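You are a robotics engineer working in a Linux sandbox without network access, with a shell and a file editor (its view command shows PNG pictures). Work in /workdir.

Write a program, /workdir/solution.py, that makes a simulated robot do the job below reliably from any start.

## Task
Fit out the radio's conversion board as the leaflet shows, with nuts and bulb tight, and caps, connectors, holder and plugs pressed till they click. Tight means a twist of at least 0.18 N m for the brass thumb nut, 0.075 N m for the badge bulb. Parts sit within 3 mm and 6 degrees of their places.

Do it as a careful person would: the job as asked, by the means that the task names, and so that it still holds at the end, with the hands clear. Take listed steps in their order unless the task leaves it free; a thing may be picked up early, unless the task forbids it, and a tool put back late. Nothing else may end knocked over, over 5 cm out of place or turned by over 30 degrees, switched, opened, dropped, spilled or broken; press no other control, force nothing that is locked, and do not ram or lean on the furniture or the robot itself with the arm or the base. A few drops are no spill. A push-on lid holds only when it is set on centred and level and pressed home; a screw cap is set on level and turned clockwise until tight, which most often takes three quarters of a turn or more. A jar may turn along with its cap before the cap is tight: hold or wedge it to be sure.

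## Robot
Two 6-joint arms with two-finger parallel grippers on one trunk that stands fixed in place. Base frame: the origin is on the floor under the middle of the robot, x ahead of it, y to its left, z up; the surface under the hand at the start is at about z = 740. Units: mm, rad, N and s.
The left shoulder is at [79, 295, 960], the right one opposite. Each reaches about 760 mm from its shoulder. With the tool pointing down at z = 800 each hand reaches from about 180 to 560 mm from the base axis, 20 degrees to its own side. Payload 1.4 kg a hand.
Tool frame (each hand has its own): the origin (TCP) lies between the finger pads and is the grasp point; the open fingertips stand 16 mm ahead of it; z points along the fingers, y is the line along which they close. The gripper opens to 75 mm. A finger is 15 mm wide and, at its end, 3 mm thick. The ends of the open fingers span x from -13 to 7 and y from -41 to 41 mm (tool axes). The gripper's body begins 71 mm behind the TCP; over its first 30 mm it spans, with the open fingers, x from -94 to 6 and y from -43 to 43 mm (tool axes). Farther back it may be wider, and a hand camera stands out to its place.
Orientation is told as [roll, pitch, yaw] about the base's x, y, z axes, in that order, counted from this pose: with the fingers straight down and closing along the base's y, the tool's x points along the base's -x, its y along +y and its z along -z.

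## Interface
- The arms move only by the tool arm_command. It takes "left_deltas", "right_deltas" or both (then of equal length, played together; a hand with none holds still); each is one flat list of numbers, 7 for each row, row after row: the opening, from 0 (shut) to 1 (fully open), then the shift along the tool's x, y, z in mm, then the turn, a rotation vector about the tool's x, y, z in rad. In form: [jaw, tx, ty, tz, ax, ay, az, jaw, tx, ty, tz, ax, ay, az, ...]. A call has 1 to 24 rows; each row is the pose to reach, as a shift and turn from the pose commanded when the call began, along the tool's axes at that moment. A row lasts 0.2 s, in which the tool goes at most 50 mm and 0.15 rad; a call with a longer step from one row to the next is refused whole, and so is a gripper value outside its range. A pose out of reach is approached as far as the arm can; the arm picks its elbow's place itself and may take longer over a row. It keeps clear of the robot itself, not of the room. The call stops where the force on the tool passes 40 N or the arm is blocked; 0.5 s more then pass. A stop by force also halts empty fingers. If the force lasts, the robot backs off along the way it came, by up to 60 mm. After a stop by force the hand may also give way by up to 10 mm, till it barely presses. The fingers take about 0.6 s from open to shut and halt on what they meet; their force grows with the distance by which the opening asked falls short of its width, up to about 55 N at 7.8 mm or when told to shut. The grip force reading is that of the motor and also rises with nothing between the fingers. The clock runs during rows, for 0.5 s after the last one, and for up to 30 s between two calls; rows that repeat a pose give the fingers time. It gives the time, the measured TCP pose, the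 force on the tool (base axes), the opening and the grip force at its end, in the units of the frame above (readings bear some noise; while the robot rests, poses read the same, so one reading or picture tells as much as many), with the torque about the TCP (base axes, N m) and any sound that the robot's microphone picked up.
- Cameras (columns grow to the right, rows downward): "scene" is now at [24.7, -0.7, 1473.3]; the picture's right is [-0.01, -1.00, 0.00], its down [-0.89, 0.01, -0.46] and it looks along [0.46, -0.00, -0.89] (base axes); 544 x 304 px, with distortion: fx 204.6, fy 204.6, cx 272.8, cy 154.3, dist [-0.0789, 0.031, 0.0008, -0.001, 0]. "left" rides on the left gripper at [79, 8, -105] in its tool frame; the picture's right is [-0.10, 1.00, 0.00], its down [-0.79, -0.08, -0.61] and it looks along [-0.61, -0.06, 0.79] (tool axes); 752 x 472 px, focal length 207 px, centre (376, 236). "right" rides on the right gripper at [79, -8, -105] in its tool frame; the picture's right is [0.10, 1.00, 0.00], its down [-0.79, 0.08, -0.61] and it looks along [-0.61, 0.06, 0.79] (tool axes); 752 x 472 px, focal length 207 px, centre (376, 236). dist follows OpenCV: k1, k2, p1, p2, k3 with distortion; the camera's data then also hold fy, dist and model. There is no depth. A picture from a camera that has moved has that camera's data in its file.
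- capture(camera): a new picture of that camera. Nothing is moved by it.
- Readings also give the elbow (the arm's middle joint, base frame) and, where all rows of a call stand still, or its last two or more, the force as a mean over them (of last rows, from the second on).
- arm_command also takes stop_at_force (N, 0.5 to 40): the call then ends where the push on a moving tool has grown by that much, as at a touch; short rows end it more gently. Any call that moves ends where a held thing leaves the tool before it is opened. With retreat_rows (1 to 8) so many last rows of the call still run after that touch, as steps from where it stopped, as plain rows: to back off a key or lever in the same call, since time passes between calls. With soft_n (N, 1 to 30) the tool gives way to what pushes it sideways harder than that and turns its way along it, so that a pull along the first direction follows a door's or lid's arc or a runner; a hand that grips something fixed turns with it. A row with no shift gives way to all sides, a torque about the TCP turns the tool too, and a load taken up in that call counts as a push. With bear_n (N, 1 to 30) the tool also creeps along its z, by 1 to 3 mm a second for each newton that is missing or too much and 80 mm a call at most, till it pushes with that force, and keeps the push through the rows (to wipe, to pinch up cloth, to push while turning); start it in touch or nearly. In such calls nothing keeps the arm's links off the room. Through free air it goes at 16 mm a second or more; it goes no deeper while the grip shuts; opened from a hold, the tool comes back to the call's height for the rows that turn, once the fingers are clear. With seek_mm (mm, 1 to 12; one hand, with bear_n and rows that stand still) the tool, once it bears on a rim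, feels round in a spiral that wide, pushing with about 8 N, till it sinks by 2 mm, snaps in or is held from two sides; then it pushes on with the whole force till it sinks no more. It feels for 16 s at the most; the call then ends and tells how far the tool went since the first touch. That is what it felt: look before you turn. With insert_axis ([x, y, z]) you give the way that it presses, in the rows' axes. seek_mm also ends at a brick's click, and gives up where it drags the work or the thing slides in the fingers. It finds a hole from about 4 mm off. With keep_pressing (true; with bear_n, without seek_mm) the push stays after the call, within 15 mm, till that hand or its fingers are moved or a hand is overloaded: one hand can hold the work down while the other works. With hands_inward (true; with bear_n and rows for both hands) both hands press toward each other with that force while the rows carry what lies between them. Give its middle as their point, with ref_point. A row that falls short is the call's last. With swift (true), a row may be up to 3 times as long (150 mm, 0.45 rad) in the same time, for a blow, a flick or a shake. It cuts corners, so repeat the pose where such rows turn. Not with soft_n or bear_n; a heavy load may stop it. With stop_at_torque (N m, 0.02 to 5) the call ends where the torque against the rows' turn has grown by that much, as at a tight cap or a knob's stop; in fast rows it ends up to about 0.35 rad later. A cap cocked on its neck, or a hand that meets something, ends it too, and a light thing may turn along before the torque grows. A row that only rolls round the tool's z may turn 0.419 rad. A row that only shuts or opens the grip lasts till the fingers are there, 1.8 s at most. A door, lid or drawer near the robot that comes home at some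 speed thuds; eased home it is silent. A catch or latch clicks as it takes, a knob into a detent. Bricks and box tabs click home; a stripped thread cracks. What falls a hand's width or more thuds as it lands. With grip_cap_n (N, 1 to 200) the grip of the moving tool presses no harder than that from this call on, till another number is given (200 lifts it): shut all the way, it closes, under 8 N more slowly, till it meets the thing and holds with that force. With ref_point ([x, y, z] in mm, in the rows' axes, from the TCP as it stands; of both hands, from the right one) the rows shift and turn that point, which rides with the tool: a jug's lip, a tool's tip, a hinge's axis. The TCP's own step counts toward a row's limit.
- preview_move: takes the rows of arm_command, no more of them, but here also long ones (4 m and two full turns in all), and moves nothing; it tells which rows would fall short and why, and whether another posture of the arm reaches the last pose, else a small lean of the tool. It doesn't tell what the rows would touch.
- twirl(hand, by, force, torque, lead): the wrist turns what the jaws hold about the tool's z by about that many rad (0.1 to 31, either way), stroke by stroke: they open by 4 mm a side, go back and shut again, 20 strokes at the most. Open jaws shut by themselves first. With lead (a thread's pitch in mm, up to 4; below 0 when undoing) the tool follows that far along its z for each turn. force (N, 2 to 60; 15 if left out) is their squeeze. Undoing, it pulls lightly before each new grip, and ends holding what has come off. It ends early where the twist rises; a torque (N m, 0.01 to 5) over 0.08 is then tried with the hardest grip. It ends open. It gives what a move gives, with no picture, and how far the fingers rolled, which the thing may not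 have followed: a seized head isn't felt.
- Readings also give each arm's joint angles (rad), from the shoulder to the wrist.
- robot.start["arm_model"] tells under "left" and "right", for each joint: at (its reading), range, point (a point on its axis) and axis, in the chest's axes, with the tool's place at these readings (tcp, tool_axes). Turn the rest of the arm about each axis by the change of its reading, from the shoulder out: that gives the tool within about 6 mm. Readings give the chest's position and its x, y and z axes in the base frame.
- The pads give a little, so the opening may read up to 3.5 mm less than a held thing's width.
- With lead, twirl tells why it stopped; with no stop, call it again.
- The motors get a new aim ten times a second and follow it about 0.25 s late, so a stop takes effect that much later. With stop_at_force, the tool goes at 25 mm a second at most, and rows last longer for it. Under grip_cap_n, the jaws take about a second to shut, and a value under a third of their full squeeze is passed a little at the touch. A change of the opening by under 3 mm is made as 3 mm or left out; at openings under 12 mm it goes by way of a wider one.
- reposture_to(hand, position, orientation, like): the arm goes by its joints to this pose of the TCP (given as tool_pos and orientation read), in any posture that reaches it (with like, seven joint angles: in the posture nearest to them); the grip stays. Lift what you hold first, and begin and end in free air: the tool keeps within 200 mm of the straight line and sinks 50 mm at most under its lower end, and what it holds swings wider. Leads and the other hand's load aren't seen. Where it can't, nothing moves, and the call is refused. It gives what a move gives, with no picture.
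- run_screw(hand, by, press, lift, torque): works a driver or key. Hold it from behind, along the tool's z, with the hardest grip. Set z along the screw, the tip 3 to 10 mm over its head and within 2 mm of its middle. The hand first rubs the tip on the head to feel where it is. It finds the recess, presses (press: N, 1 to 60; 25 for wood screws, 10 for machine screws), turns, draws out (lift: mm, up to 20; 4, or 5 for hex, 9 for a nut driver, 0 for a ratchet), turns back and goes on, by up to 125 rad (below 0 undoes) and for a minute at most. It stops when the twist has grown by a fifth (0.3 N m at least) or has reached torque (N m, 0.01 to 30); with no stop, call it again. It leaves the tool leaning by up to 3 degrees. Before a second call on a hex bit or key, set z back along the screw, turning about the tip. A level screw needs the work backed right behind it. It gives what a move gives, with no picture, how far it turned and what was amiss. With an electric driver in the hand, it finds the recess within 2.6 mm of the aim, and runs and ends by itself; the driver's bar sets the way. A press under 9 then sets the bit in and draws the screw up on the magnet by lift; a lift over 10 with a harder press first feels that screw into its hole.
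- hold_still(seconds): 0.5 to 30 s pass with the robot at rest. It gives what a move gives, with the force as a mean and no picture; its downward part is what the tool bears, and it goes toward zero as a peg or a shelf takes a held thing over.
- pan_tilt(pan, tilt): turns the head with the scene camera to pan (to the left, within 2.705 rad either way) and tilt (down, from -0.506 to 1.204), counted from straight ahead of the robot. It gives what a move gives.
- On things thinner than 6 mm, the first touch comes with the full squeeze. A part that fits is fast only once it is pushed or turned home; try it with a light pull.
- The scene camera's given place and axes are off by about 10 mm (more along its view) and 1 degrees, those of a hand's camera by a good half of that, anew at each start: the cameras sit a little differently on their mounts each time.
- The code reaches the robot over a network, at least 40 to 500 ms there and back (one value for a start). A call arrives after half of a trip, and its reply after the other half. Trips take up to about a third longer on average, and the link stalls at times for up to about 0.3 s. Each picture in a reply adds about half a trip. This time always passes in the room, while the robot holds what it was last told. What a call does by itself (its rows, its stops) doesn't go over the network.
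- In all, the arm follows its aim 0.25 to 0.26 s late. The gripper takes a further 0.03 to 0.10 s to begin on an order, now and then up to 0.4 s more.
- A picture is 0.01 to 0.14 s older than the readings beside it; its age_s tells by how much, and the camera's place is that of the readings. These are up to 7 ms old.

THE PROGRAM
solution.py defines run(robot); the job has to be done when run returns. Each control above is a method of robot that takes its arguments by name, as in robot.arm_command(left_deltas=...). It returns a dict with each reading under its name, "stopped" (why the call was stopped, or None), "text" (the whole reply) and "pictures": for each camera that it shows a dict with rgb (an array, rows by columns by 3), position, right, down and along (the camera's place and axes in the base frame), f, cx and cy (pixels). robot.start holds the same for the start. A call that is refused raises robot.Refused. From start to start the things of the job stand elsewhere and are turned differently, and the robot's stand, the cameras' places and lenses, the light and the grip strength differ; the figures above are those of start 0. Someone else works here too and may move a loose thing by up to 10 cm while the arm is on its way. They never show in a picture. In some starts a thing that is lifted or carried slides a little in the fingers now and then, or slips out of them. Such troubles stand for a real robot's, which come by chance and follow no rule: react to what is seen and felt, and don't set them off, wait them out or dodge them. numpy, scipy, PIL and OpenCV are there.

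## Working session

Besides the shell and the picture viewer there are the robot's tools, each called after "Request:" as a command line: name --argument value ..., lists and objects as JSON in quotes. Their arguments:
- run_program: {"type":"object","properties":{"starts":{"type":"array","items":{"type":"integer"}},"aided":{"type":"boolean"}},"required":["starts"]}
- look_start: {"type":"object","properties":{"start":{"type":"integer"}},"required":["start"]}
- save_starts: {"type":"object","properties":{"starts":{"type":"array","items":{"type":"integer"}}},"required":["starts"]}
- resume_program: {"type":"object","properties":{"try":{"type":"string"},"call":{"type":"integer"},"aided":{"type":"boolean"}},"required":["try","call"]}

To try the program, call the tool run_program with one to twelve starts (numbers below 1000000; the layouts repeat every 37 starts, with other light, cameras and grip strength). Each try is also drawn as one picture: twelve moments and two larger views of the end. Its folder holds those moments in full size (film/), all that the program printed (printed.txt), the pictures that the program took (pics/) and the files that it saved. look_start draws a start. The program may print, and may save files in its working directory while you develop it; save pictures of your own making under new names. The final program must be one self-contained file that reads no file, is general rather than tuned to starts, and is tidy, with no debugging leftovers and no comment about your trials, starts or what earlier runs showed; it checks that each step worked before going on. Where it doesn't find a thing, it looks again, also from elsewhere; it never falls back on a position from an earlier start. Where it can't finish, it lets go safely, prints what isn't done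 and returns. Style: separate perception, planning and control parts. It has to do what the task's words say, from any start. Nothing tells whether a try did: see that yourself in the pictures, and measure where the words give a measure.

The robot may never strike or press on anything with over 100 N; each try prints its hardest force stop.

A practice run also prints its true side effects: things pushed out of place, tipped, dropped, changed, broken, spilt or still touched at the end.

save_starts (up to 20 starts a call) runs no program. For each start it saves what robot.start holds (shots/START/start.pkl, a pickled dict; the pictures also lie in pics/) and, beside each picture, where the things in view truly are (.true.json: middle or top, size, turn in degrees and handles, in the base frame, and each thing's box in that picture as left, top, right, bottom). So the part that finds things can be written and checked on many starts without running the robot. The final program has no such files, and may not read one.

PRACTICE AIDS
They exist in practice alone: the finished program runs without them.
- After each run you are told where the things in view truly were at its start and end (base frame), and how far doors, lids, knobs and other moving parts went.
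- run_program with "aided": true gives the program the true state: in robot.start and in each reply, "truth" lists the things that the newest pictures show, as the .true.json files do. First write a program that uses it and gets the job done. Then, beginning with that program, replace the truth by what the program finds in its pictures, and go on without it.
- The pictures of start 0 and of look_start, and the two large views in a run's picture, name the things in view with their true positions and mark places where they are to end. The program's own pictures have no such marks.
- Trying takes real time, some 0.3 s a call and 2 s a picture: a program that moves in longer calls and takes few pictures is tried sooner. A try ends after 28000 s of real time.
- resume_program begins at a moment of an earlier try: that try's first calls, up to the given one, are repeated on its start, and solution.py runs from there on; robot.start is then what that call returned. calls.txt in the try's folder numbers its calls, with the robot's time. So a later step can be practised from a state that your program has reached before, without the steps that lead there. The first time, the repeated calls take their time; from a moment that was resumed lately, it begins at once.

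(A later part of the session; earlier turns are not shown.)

View /workdir/v/a.png

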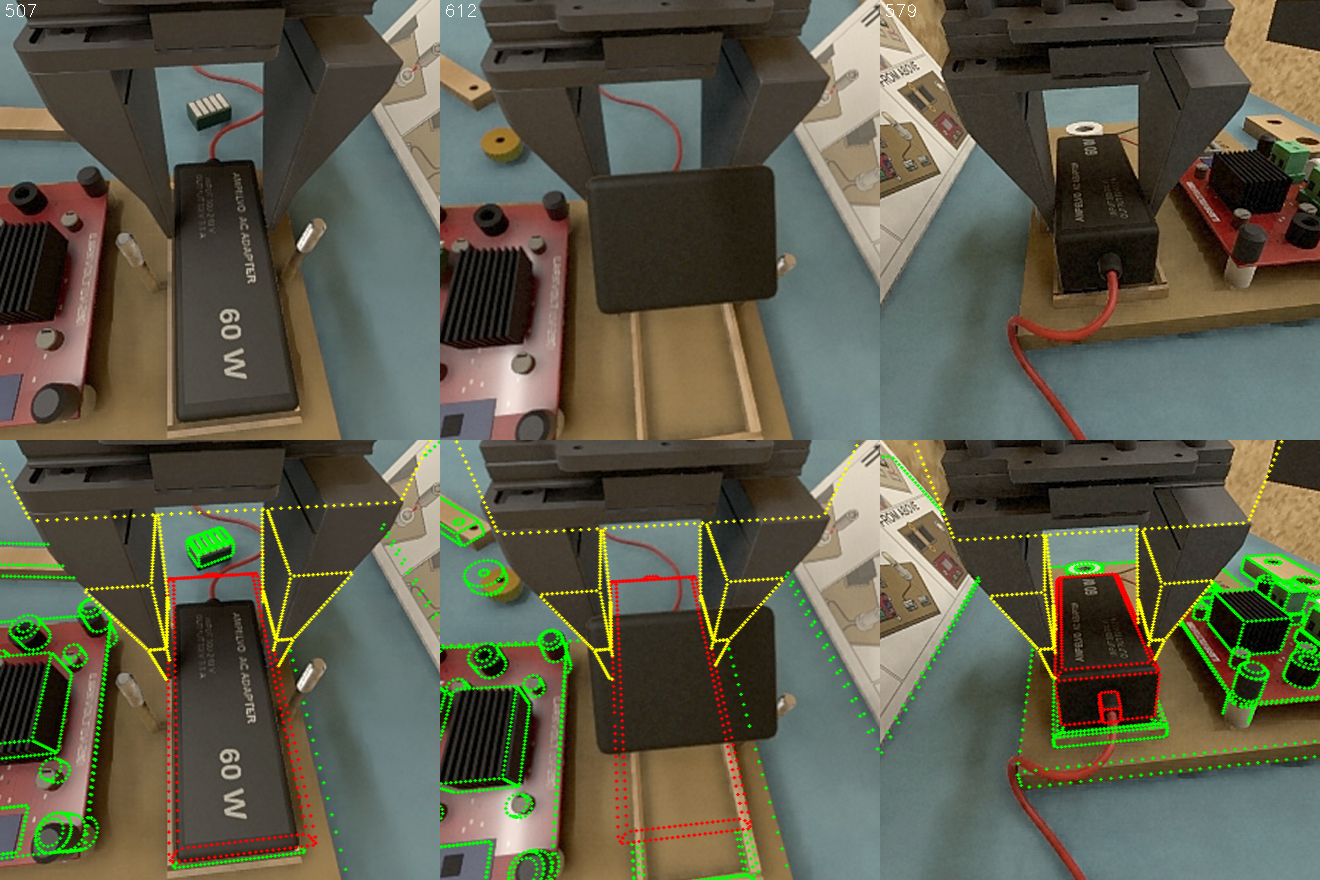

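```bash
cd /workdir && wc -l src/*.py && cat src/a_geometry.py src/b_models.py
```

```text
   130 src/a_geometry.py
   335 src/b_models.py
   208 src/c_belief.py
   348 src/d_vision.py
   293 src/e_scene.py
   389 src/f_planning.py
   135 src/g_control.py
   324 src/h_skills.py
   174 src/i_job.py
  2336 total
"""Fits out the radio's conversion board in the order of its leaflet.

Geometry and models   poses, the arms' kinematics, shapes of the gripper and the parts
Perception            one Kalman filter over arms and things, fed by model edges in pictures
Planning              grasps, regrasps on the mat, viewpoints and free paths
Control               moving, gripping, setting in, pressing and screwing
Job                   the leaflet's steps, each checked before the next

Units are mm, rad and N. A pose is a 4 x 4 matrix, a twist is (shift, rotation vector).
"""
import re
from contextlib import suppress
from dataclasses import dataclass
from functools import cache, reduce
from itertools import count

import cv2
import numpy as np
from numpy.linalg import inv, norm
from scipy import ndimage
from scipy.spatial import ConvexHull
from scipy.spatial.transform import Rotation

# ======================================================================================
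# Geometry
# ======================================================================================

TABLE = 740.0
DEG = np.pi / 180
UP = np.array([0.0, 0.0, 1.0])
FINGERS_DOWN = np.diag([-1.0, 1.0, -1.0])


def rot(axis, angle):
    """Rotation matrices about "x", "y" or "z"; angle may be an array."""
    k = "xyz".index(axis)
    i, j = (k + 1) % 3, (k + 2) % 3
    R = np.zeros(np.shape(angle) + (3, 3))
    R[..., k, k] = 1
    R[..., i, i] = R[..., j, j] = np.cos(angle)
    R[..., j, i] = np.sin(angle)
    R[..., i, j] = -R[..., j, i]
    return R


def pose(R=np.eye(3), p=(0, 0, 0)):
    M = np.zeros(np.broadcast_shapes(np.shape(R)[:-2], np.shape(p)[:-1]) + (4, 4))
    M[..., :3, :3], M[..., :3, 3], M[..., 3, 3] = R, p, 1
    return M


def shifted(M, by):
    return pose(M[..., :3, :3], M[..., :3, 3] + by)


def apply(M, points):
    """Points of the frame M, in the frame that M is given in."""
    points = np.asarray(points, float)
    origin = M[..., :3, 3] if points.ndim == 1 else M[..., None, :3, 3]
    return points @ np.swapaxes(M[..., :3, :3], -1, -2) + origin


def twist(x, centre=np.zeros(3)):
    R = Rotation.from_rotvec(x[3:]).as_matrix()
    return pose(R, x[:3] + centre - R @ centre)


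def untwist(M, centre=np.zeros(3)):
    return np.r_[apply(M, centre) - centre, Rotation.from_matrix(M[:3, :3]).as_rotvec()]


def adjoint(M):
    """Takes small twists of the frame M to the frame that M is given in."""
    R = M[:3, :3]
    return np.block([[R, np.cross(M[:3, 3], R.T).T], [np.zeros((3, 3)), R]])


def tool_axes(yaw, tilt):
    """Fingers closing level; a positive tilt points them outward along the yaw."""
    return rot("z", yaw) @ rot("y", -np.asarray(tilt, float)) @ FINGERS_DOWN


def unit(v):
    return v / (norm(v, axis=-1, keepdims=True) + 1e-12)


# Nominal kinematics; side is 1 for the left arm and -1 for its mirror image.
JOINT_LOW = np.array([-2.583, -1.535, 0.035, -1.535, 0.035, -2.059])
JOINT_HIGH = np.array([3.019, 2.059, 3.054, 1.535, 3.106, 2.059])
UPPER_ARM, FOREARM, WRIST_LINK = 264.0, np.array([245.0, 0.0, 60.0]), 74.0
WRIST_TO_TCP = np.array([44.0, 0.0, 166.3])


def shoulder(side):
    return np.array([60.0, 300.0 * side, 960.0])


def chain(side, q):
    """Tool pose, and a point on and the direction of each joint's axis."""
    R1 = rot("z", -side * q[0])
    R2 = R1 @ rot("y", q[1])
    R3 = R2 @ rot("y", q[2] - np.pi / 2)
    R4 = R3 @ rot("y", q[3] - np.pi / 2)
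    R5 = R4 @ rot("x", side * (q[4] - np.pi / 2))
    R6 = R5 @ rot("z", side * q[5]) @ FINGERS_DOWN
    points = np.cumsum([shoulder(side), 20 * R1[:, 0], UPPER_ARM * R2[:, 2], R3 @ FOREARM,
                        -WRIST_LINK * R4[:, 2], np.zeros(3)], axis=0)
    axes = np.array([-side * UP, *[R1[:, 1]] * 3, side * R4[:, 0], side * R5[:, 2]])
    return pose(R6, points[5] + R6 @ WRIST_TO_TCP), points, axes


def solve_joints(side, M):
    """Joint angles for tool poses, and the elbow's bend (negative out of reach)."""
    R = M[..., :3, :3]
    x, y, z = np.moveaxis(M[..., :3, 3] - R @ WRIST_TO_TCP - shoulder(side), -1, 0)
    bearing = np.arctan2(y, x)
    Q = rot("z", -bearing) @ R @ FINGERS_DOWN
    pitch = np.arctan2(Q[..., 0, 2], Q[..., 2, 2])
    out, up = np.hypot(x, y) - 20 + WRIST_LINK * np.sin(pitch), z + WRIST_LINK * np.cos(pitch)
    fore = norm(FOREARM)
    cosine = (out ** 2 + up ** 2 - UPPER_ARM ** 2 - fore ** 2) / (2 * UPPER_ARM * fore)
    bend = np.arccos(np.clip(cosine, -1, 1))
    lift = np.arctan2(out, up) - np.arctan2(fore * np.sin(bend), UPPER_ARM + fore * np.cos(bend))
    elbow = bend + np.arctan2(FOREARM[2], FOREARM[0])
    q = np.stack([-side * bearing, lift, elbow, pitch + np.pi - lift - elbow,
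                  np.pi / 2 + side * np.arcsin(np.clip(-Q[..., 1, 2], -1, 1)),
                  side * np.arctan2(Q[..., 1, 0], Q[..., 1, 1])], -1)
    return q, np.where(cosine > 1, 1 - cosine, bend)


# ======================================================================================
# Models
# ======================================================================================

# Colours of level faces, in a picture scaled so that the mat has the colour MAT.
MAT, SHADED_MAT = (80, 103, 103), (58, 68, 56)
WHITE, CREAM, BLACK, GREY = (205, 190, 168), (195, 172, 122), (37, 33, 29), (48, 44, 40)
GREEN, DARK_GREEN, RED, BLUE = (88, 152, 90), (33, 55, 33), (125, 30, 17), (40, 35, 70)
WOOD, MDF, BRASS, STEEL = (170, 126, 76), (129, 97, 52), (138, 90, 15), (130, 116, 98)
GLINTING_BRASS, PRINT, PALE_GREEN = (205, 158, 52), (105, 95, 78), (100, 112, 86)


class Solid:
    """A convex piece of a model: it can be hit by rays, outlined and kept clear of."""

    def __init__(self, corners, colour, sharp=True, shade=0.44, glint=None):
        self.corners = np.array(corners, float)
        self.low, self.high = self.corners.min(0), self.corners.max(0)
        self.middle, self.radius = (self.low + self.high) / 2, norm(self.high - self.low) / 2
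        self.colour, self.sharp, self.shade, self.glint = np.array(colour, float), sharp, shade, glint
        self.bulky = (self.high - self.low).min() > 0.6

    def looks(self, rays, normals):
        """Its colours under light from above, for directions in the room's axes."""
        colours = self.colour * (1 - self.shade * (1 - np.clip(normals[:, 2:], -0.4, 1)))
        if self.glint is not None:
            mirrored = rays[:, 2:] - 2 * (rays * normals).sum(1, keepdims=True) * normals[:, 2:]
            colours += (self.glint - colours) * np.exp((mirrored - 1) / 0.05)
        return colours


class Prism(Solid):
    """The convex hull of some corners."""

    def __init__(self, corners, colour, **looks):
        super().__init__(corners, colour, **looks)
        hull = ConvexHull(self.corners)
        planes = hull.equations.round(6) + 0.0
        self.planes = np.unique(planes, axis=0)
        self.ridges = [self.corners[np.delete(face, k)]
                       for i, face in enumerate(hull.simplices)
                       for k, j in enumerate(hull.neighbors[i])
                       if j > i and planes[i, :3] @ planes[j, :3] < 0.99]

    def hit(self, origin, rays):
        slope = rays @ self.planes[:, :3].T
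        t = -(self.planes[:, :3] @ origin + self.planes[:, 3]) / np.where(slope == 0, 1e-9, slope)
        entries = np.where(slope < 0, t, -np.inf)
        first = entries.max(1)
        inside = (first > 0) & (first <= np.where(slope < 0, np.inf, t).min(1))
        return np.where(inside, first, np.inf), self.planes[entries.argmax(1), :3]

    def outline(self, eye, step):
        for a, b in self.ridges:
            yield from _dots_on_line(a, b, step)

    def distance(self, points):
        beyond = np.maximum(self.low - points, points - self.high)
        return np.maximum((points @ self.planes[:, :3].T + self.planes[:, 3]).max(-1),
                          norm(np.maximum(beyond, 0), axis=-1) + np.minimum(beyond.max(-1), 0))


class Cone(Solid):
    """An upright frustum between two (height, radius) rings."""

    def __init__(self, xy, foot, top, colour, **looks):
        self.centre = np.array([*xy, 0.0])
        (self.z0, self.r0), (self.z1, self.r1) = foot, top
        self.flare = (self.r1 - self.r0) / (self.z1 - self.z0)
        super().__init__([self.centre + (r * np.cos(a), r * np.sin(a), z)
                          for z, r in (foot, top) for a in np.arange(12) * np.pi / 6],
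                         colour, **looks)

    def hit(self, origin, rays):
        o = origin - self.centre
        r, rise = self.r0 + self.flare * (o[2] - self.z0), self.flare * rays[:, 2]
        a, b = (rays[:, :2] ** 2).sum(1) - rise ** 2 + 1e-12, rays[:, :2] @ o[:2] - r * rise
        root = b * b - a * (o[:2] @ o[:2] - r * r)
        t = (-b - np.sqrt(np.maximum(root, 0))) / a
        p = o + t[:, None] * rays
        t[(root <= 0) | (t <= 0) | (p[:, 2] < self.z0) | (p[:, 2] > self.z1)] = np.inf
        normals = unit(unit(p * (1, 1, 0)) - self.flare * UP)
        if not self.z0 <= o[2] <= self.z1:
            z, r, way = (self.z1, self.r1, 1) if o[2] > self.z1 else (self.z0, self.r0, -1)
            to_end = (z - o[2]) / (rays[:, 2] + 1e-12)
            on_end = (to_end > 0) & (norm(o[:2] + to_end[:, None] * rays[:, :2], axis=1) <= r)
            t[on_end], normals[on_end] = to_end[on_end], way * UP
        return t, normals

    def outline(self, eye, step):
        for z, r in ((self.z1, self.r1), (self.z0, self.r0))[:1 + self.bulky]:
            if r > step / 2:
                n = int(np.clip(2 * np.pi * r / step, 8, 32))
                spokes = rot("z", np.arange(n) * 2 * np.pi / n)
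                yield self.centre + r * spokes[:, :, 0] + z * UP, spokes[:, :, 1]
        e = eye - self.centre
        cosine = (self.r0 + self.flare * (e[2] - self.z0)) / norm(e[:2])
        if abs(cosine) < 1:
            for u in rot("z", np.arctan2(e[1], e[0]) + np.arccos(cosine) * np.r_[1, -1])[:, :, 0]:
                yield from _dots_on_line(self.centre + u * self.r0 + self.z0 * UP,
                                         self.centre + u * self.r1 + self.z1 * UP, step)

    def distance(self, points):
        p = points - self.centre
        out = norm(p[..., :2], axis=-1) - max(self.r0, self.r1)
        over = np.maximum(self.z0 - p[..., 2], p[..., 2] - self.z1)
        return np.where((out > 0) & (over > 0), np.hypot(out, over), np.maximum(out, over))


def _dots_on_line(a, b, step):
    length = norm(b - a)
    if length > 0.8 * step:
        n = min(int(length / step) + 1, 40)
        yield a + np.outer((np.arange(n) + 0.7) / (n + 0.4), b - a), np.tile(unit(b - a), (n, 1))


def slab(xy, size, z0, z1):
    return [(xy[0] + i * size[0] / 2, xy[1] + j * size[1] / 2, z)
            for i in (-1, 1) for j in (-1, 1) for z in (z0, z1)]


def block(xy, size, z0, z1, colour, **looks):
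    return Prism(slab(xy, size, z0, z1), colour, **looks)


def rod(xy, radius, z0, z1, colour, **looks):
    return Cone(xy, (z0, radius), (z1, radius), colour, **looks)


def hole(xy, radius, z, colour):
    return rod(xy, radius, z - 0.05, z + 0.05, colour)


def lathe(profile, colour, **looks):
    return [Cone((0, 0), a, b, colour, **looks) for a, b in zip(profile, profile[1:]) if b[0] > a[0]]


def fence(xy, inner, wall, z0, z1, colour, bevel, **looks):
    """Four walls round a pocket, with a bevel that leads into it."""
    section = [(0, z0), (0, z1 - bevel), (bevel, z1), (wall, z1), (wall, z0)]
    return [Prism([(xy[0] + i * (inner[0] / 2 + out), xy[1] + j * (inner[1] / 2 + out), z)
                   for out, z in section for i, j in ends], colour, **looks)
            for ends in (((1, 1), (1, -1)), ((-1, 1), (-1, -1)), ((1, 1), (-1, 1)), ((1, -1), (-1, -1)))]


# One finger by levels along the tool's z: (z, rear edge, thickness); the front edge is at x = 6.
FINGER = np.array([(15.4, -4.7, 3.2), (0, -17.4, 5.7), (-8, -22.6, 7), (-40, -43.5, 19.7), (-62, -90, 23)])
FINGER_FRONT, FULL_GAP = 6.0, 75.0


def finger(side, gap):
    return [Prism([(x, side * (gap / 2 + y), z) for z, rear, thick in FINGER[levels]
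                   for x in (FINGER_FRONT, rear) for y in (0, thick)], GREY, sharp=sharp, shade=0)
            for levels, sharp in ((slice(0, 3), True), (slice(2, 4), True), (slice(3, 5), False))]


FINGER_SOLIDS = {side: finger(side, 0) for side in (1, -1)}
PALM_SOLIDS = [block((-44, 0), (100, 90), -100, -62, GREY)]
CAMERA_AT = np.array([79.0, 0.0, -105.0])
TRUNK_FRONT, TRUNK_TOP = 168.0, 905.0


def _finger_balls():
    for z in (13.8, 11, 7.5, 4, 0, -5, -11, -18, -26, -35, -45, -55):
        rear, thick = (np.interp(-z, -FINGER[:, 0], FINGER[:, k]) for k in (1, 2))
        r = thick / 2
        for x in np.linspace(FINGER_FRONT - r, rear + r, int((FINGER_FRONT - rear) / thick) + 2):
            yield x, r, z, r


FINGER_BALLS = np.array(list(_finger_balls()))
PALM_BALLS = np.array(
    [(x, y, z, 10) for x in np.linspace(-85, -3, 6) for y in np.linspace(-36, 36, 5) for z in (-71, -92)]
    + [(-44, 0, z, r) for z, r in ((-125, 36), (-165, 36), (-205, 40), (-240, 48))]
    + [(x, 0, -126, 13) for x in (10, 30, 50)] + [(86, y, -115, 21.5) for y in (-8, 8)])


def gripper_balls(gap):
    """Spheres (x, y, z, radius) that fill the gripper, in the tool frame."""
    balls = FINGER_BALLS + (0, gap / 2, 0, 0)
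    return np.vstack([balls, balls * (1, -1, 1, 1), PALM_BALLS])


def gripper_bodies(tool, gap):
    return [(PALM_SOLIDS, tool)] + [(solids, tool @ pose(p=(0, side * gap / 2, 0)))
                                    for side, solids in FINGER_SOLIDS.items()]


@dataclass(frozen=True)
class Grip:
    """Where a part is held: the fingers close along its "x" or "y" over `point`,
    which then lies `depth` ahead of the TCP."""
    axis: str
    width: float
    point: tuple
    depth: float


@dataclass(frozen=True)
class Thread:
    """How a part is screwed home."""
    pitch: float
    squeeze: float
    tight: float    # the twist that counts as tight, with a margin
    limit: float    # the rise of the twist at which a stroke is stopped
    push: float     # on the last turn, so that what the part is screwed into doesn't turn along


UPRIGHT, UPSIDE_DOWN, ON_SIDE = np.eye(3), rot("x", np.pi), rot("y", np.pi / 2)
ON_BACK, ON_FACE, ON_OTHER_SIDE = rot("x", -np.pi / 2), rot("x", np.pi / 2), rot("y", -np.pi / 2)


@dataclass(eq=False)
class Kind:
    """A kind of thing. Its frame stands at the middle of its foot, as it is fitted."""
    name: str
    solids: list
    palette: tuple = ()         # the colours by which it is spotted
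    count: int = 1
    rests: tuple = (UPRIGHT,)   # the ways in which it can lie, the usual one first
    turns: int = 1              # how often it looks the same in a turn about z; 0 if round
    grips: tuple = ()
    squeeze: float = 40.0
    entry: float = 0.0          # how deep it goes into its place
    stop: float = 0.0           # how far over its seat it rests till it is pressed or screwed
    capture: float = 2.0        # from how far aside it still slides in
    clicks: bool = False
    thread: Thread = None
    self_righting: float = 0.0  # the lean from which it safely settles upright
    lean: float = 0.0           # how far it may lean about its x when it is let go in its place
    tilt_cost: float = 0.3      # how much a tool tilted by 45 degrees hampers fitting it

    def __post_init__(self):
        self.corners = np.vstack([s.corners for s in self.solids])
        self.low, self.high = self.corners.min(0), self.corners.max(0)
        self.middle = (self.low + self.high) / 2
        self.radius = norm(self.corners - self.middle, axis=1).max()

    @property
    def hull(self):
        """Points that fill its bounding box."""
        ticks = [np.linspace(a, b, int((b - a) / 16) + 2) for a, b in zip(self.low, self.high)]
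        return np.stack(np.meshgrid(*ticks), -1).reshape(-1, 3)

    def resting(self, R, xy, floor=TABLE):
        """The pose with axes R and the middle over xy, touching the floor."""
        middle, lowest = R @ self.middle, (R[..., 2, :] @ self.corners.T).min(-1)
        return pose(R, (np.asarray(xy) @ np.eye(2, 3) - middle) * (1, 1, 0)
                    + np.multiply.outer(floor - lowest, UP))


BOARD_TOP, POST_TOP, STUD_TOP, PCB = 15.0, 41.0, 75.0, 1.6
AMP_AT, TRAY_AT, SEAT_AT = np.array([-62.65, -44.9]), np.array([-58.5, 52.5]), (86, 50.5)
CLIPS_AT, STUDS_AT = [(44, -52), (100, -52)], [TRAY_AT + (0, y) for y in (34, -34)]
AMP_HOLES = [(x, y) for y in (32, -32) for x in (-49, 49)]
SOCKETS_AT, JACK_AT = [(-18, -27), (18, -27)], (-42, 0)

OPEN_FINGERS = Kind("open fingers", finger(1, FULL_GAP) + finger(-1, FULL_GAP))
BOARD = Kind("board", [
    block((0, 0), (260, 190), 3, BOARD_TOP, MDF),
    *[rod(AMP_AT + xy, 1.8, BOARD_TOP, POST_TOP, WHITE) for xy in AMP_HOLES],
    *[rod(xy, 2.7, BOARD_TOP, STUD_TOP, STEEL, sharp=False) for xy in STUDS_AT],
    *fence(TRAY_AT, (112.8, 44.7), 4.1, BOARD_TOP, 22, (165, 120, 72), 2, shade=0.5),
    *[s for xy in CLIPS_AT for s in fence(xy, (30.9, 20.8), 3, BOARD_TOP, 20.2, (135, 128, 122), 1.2, shade=0.6)],
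    rod(SEAT_AT, 18, BOARD_TOP, 27, WHITE), hole(SEAT_AT, 9.1, 27, (100, 85, 65))])
LEAFLET = Kind("leaflet", [
    Prism([(x, y, z) for x, z in outline for y in (-212, 212)], colour, sharp=sharp, shade=0.1)
    for outline, colour, sharp in ((((0, 0), (0, 4), (75, 124), (76, 122)), WHITE, True),
                                   (((75, 124), (76, 122), (170, 276), (171, 274)), WHITE, False),
                                   (((2, 0), (171, 272), (175, 0)), MDF, False))])
STAND = Kind("stand", [
    block((0, 0), (40, 100), 0, 17, WOOD),
    hole((0, 27), 9.75, 17, (120, 90, 55)), hole((0, -27), 7.5, 17, (120, 90, 55))], (WOOD,))
SPACER = Kind("spacer", [
    rod((0, 0), 6, 0, 14, WHITE), *[hole((0, 0), 2.3, z, (90, 85, 75)) for z in (0, 14)]],
    (WHITE, CREAM), count=4, rests=(UPRIGHT, ON_SIDE), turns=0, grips=(Grip("y", 12, (0, 0, 8), 9),),
    entry=26, self_righting=25 * DEG)
AMP = Kind("amplifier", [
    block((0, 0), (110, 76), 0, PCB, RED), *[hole(xy, 2.45, PCB, MAT) for xy in AMP_HOLES],
    block((0, 9), (38, 26), PCB, 23, (16, 14, 12)), block((46, 0), (15.4, 28.5), PCB, 2.1, BLUE),
    rod(JACK_AT, 7, PCB, 13, BLACK), hole(JACK_AT, 3.5, 13, (8, 6, 6)),
    *[s for xy in SOCKETS_AT for s in fence(xy, (15.6, 10.6), 2.25, PCB, 8.8, GREEN, 1, shade=0.6)],
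    *[rod((x, y), 4, PCB, 9.7, STEEL) for x in (-27, 27) for y in (-11, 24.3)]],
    (RED, BLACK, GREEN, BLUE), grips=(Grip("y", 26, (0, 9, 15), 6), Grip("x", 38, (0, 7, 17), 8)), squeeze=50, entry=12)
CAP = Kind("cap", [
    *lathe([(0, 5.9), (13.1, 5.9), (15, 4)], BLACK, shade=0.6), hole((0, 0), 2.7, 0, (22, 20, 18))],
    (BLACK,), count=4, rests=(ON_SIDE, UPRIGHT, UPSIDE_DOWN), turns=0, grips=(Grip("y", 12, (0, 0, 7.5), 9.5),),
    squeeze=55, entry=10.4, stop=1.5, clicks=True, self_righting=25 * DEG)
TERMINAL = Kind("terminal block", [
    block((0, 0), (15.2, 10.2), 0, 7, GREEN), block((0, 0), (17, 13), 7, 22, GREEN),
    *[block((x, -6.5), (4, 0.1), 10, 15, (35, 50, 25)) for x in (-4, 4)],
    *[hole((x, 0), 2.5, 22, STEEL) for x in (-4, 4)]],
    (GREEN,), count=2, rests=(ON_BACK, ON_FACE, UPRIGHT, ON_SIDE, ON_OTHER_SIDE, UPSIDE_DOWN),
    grips=(Grip("x", 17, (0, 0, 15), 9), Grip("y", 13, (0, 0, 15), 9)),
    squeeze=55, entry=7, stop=6, capture=1.5, clicks=True, self_righting=10 * DEG, tilt_cost=0.8)
SUPPLY = Kind("power supply", [
    Prism(slab((0, 0), (110, 43), 3, 29) + slab((0, 0), (104, 37), 0, 32), BLACK),
    block((-60, 0), (10, 7.5), 13, 20.5, BLACK),
    *[block(xy, size, 32, 32.1, PRINT, sharp=False) for xy, size in (((32, -1), (24, 7.5)), ((-18, 10), (57, 4)))]],
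    (BLACK,), grips=tuple(Grip("y", 43, (x, 0, 21), 3) for x in (0, -17, 17, -28, 28)), squeeze=55, entry=5.6,
    lean=15 * DEG)
BAR = Kind("clamp bar", [
    block((0, 0), (22, 90), 0, 12, WOOD),
    *[hole((0, y), 3.65, z, (60, 50, 35)) for y in (-34, 34) for z in (0, 12)]],
    (WOOD,), rests=(UPRIGHT, ON_SIDE), turns=2, grips=(Grip("x", 22, (0, 0, 6.5), 9.5),), entry=28)
NUT = Kind("thumb nut", [
    *lathe([(0, 7.7), (7, 7.7), (7, 13), (15, 13)], BRASS, shade=0.55, glint=GLINTING_BRASS),
    *[hole((0, 0), 3.1, z, (30, 25, 10)) for z in (0, 15)]],
    (BRASS, GLINTING_BRASS), count=2, rests=(UPRIGHT, UPSIDE_DOWN), turns=0, grips=(Grip("y", 26, (0, 0, 11), 8),),
    entry=16, stop=5.5, thread=Thread(1.0, 50, 0.35, 0.4, 0))
PLUG = Kind("plug", [
    rod((0, 0), 2.75, 0, 9, STEEL, sharp=False),
    *lathe([(9, 5.8), (30.5, 5.8), (30.5, 4.2), (40.5, 2.4)], BLACK)],
    (BLACK,), rests=(ON_SIDE,), turns=0, grips=(Grip("y", 11.6, (0, 0, 21), 9.5),),
    squeeze=55, entry=9, stop=8, clicks=True)
LEVER = Kind("lever connector", [
    block((0, 0), (30, 20), 0, 12.5, DARK_GREEN),
    *[block((5.67 * i, 0), (4.3, 16.3), 12.5, 14, WHITE) for i in range(-2, 3)]],
    (DARK_GREEN, PALE_GREEN, WHITE), count=2, rests=(UPRIGHT, ON_BACK, ON_SIDE, UPSIDE_DOWN), turns=2,
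    grips=(Grip("y", 20, (0, 0, 11.5), 10), Grip("x", 30, (0, 0, 11.5), 10)),
    squeeze=55, entry=5, stop=4, capture=1.5, clicks=True)
HOLDER = Kind("lamp holder", [
    *lathe([(0, 9), (11, 9), (11, 13.1), (45.3, 13.1)], WHITE, shade=0.3),
    hole((0, 0), 6.3, 45.3, (140, 125, 110))],
    (WHITE, CREAM), rests=(ON_SIDE, UPRIGHT, UPSIDE_DOWN), turns=0, grips=(Grip("y", 26, (0, 0, 30), 4),),
    squeeze=55, entry=11.5, stop=10, clicks=True, self_righting=8 * DEG)
BULB = Kind("bulb", [
    rod((0, 0), 5.9, 0, 20.4, STEEL, sharp=False),
    *lathe([(20.4, 6.9), (26.6, 11.2), (46.3, 11.2), (52.6, 8.6), (56, 3.2)], CREAM, shade=0.1)],
    (WHITE, CREAM), rests=(ON_SIDE,), turns=0, grips=(Grip("y", 22.4, (0, 0, 37), 5.5),), squeeze=20,
    entry=18, stop=5, thread=Thread(2.0, 35, 0.1, 0.25, 22))

LOOSE_KINDS = (AMP, SUPPLY, STAND, BAR, LEVER, BULB, HOLDER, NUT, TERMINAL, PLUG, SPACER, CAP)
```

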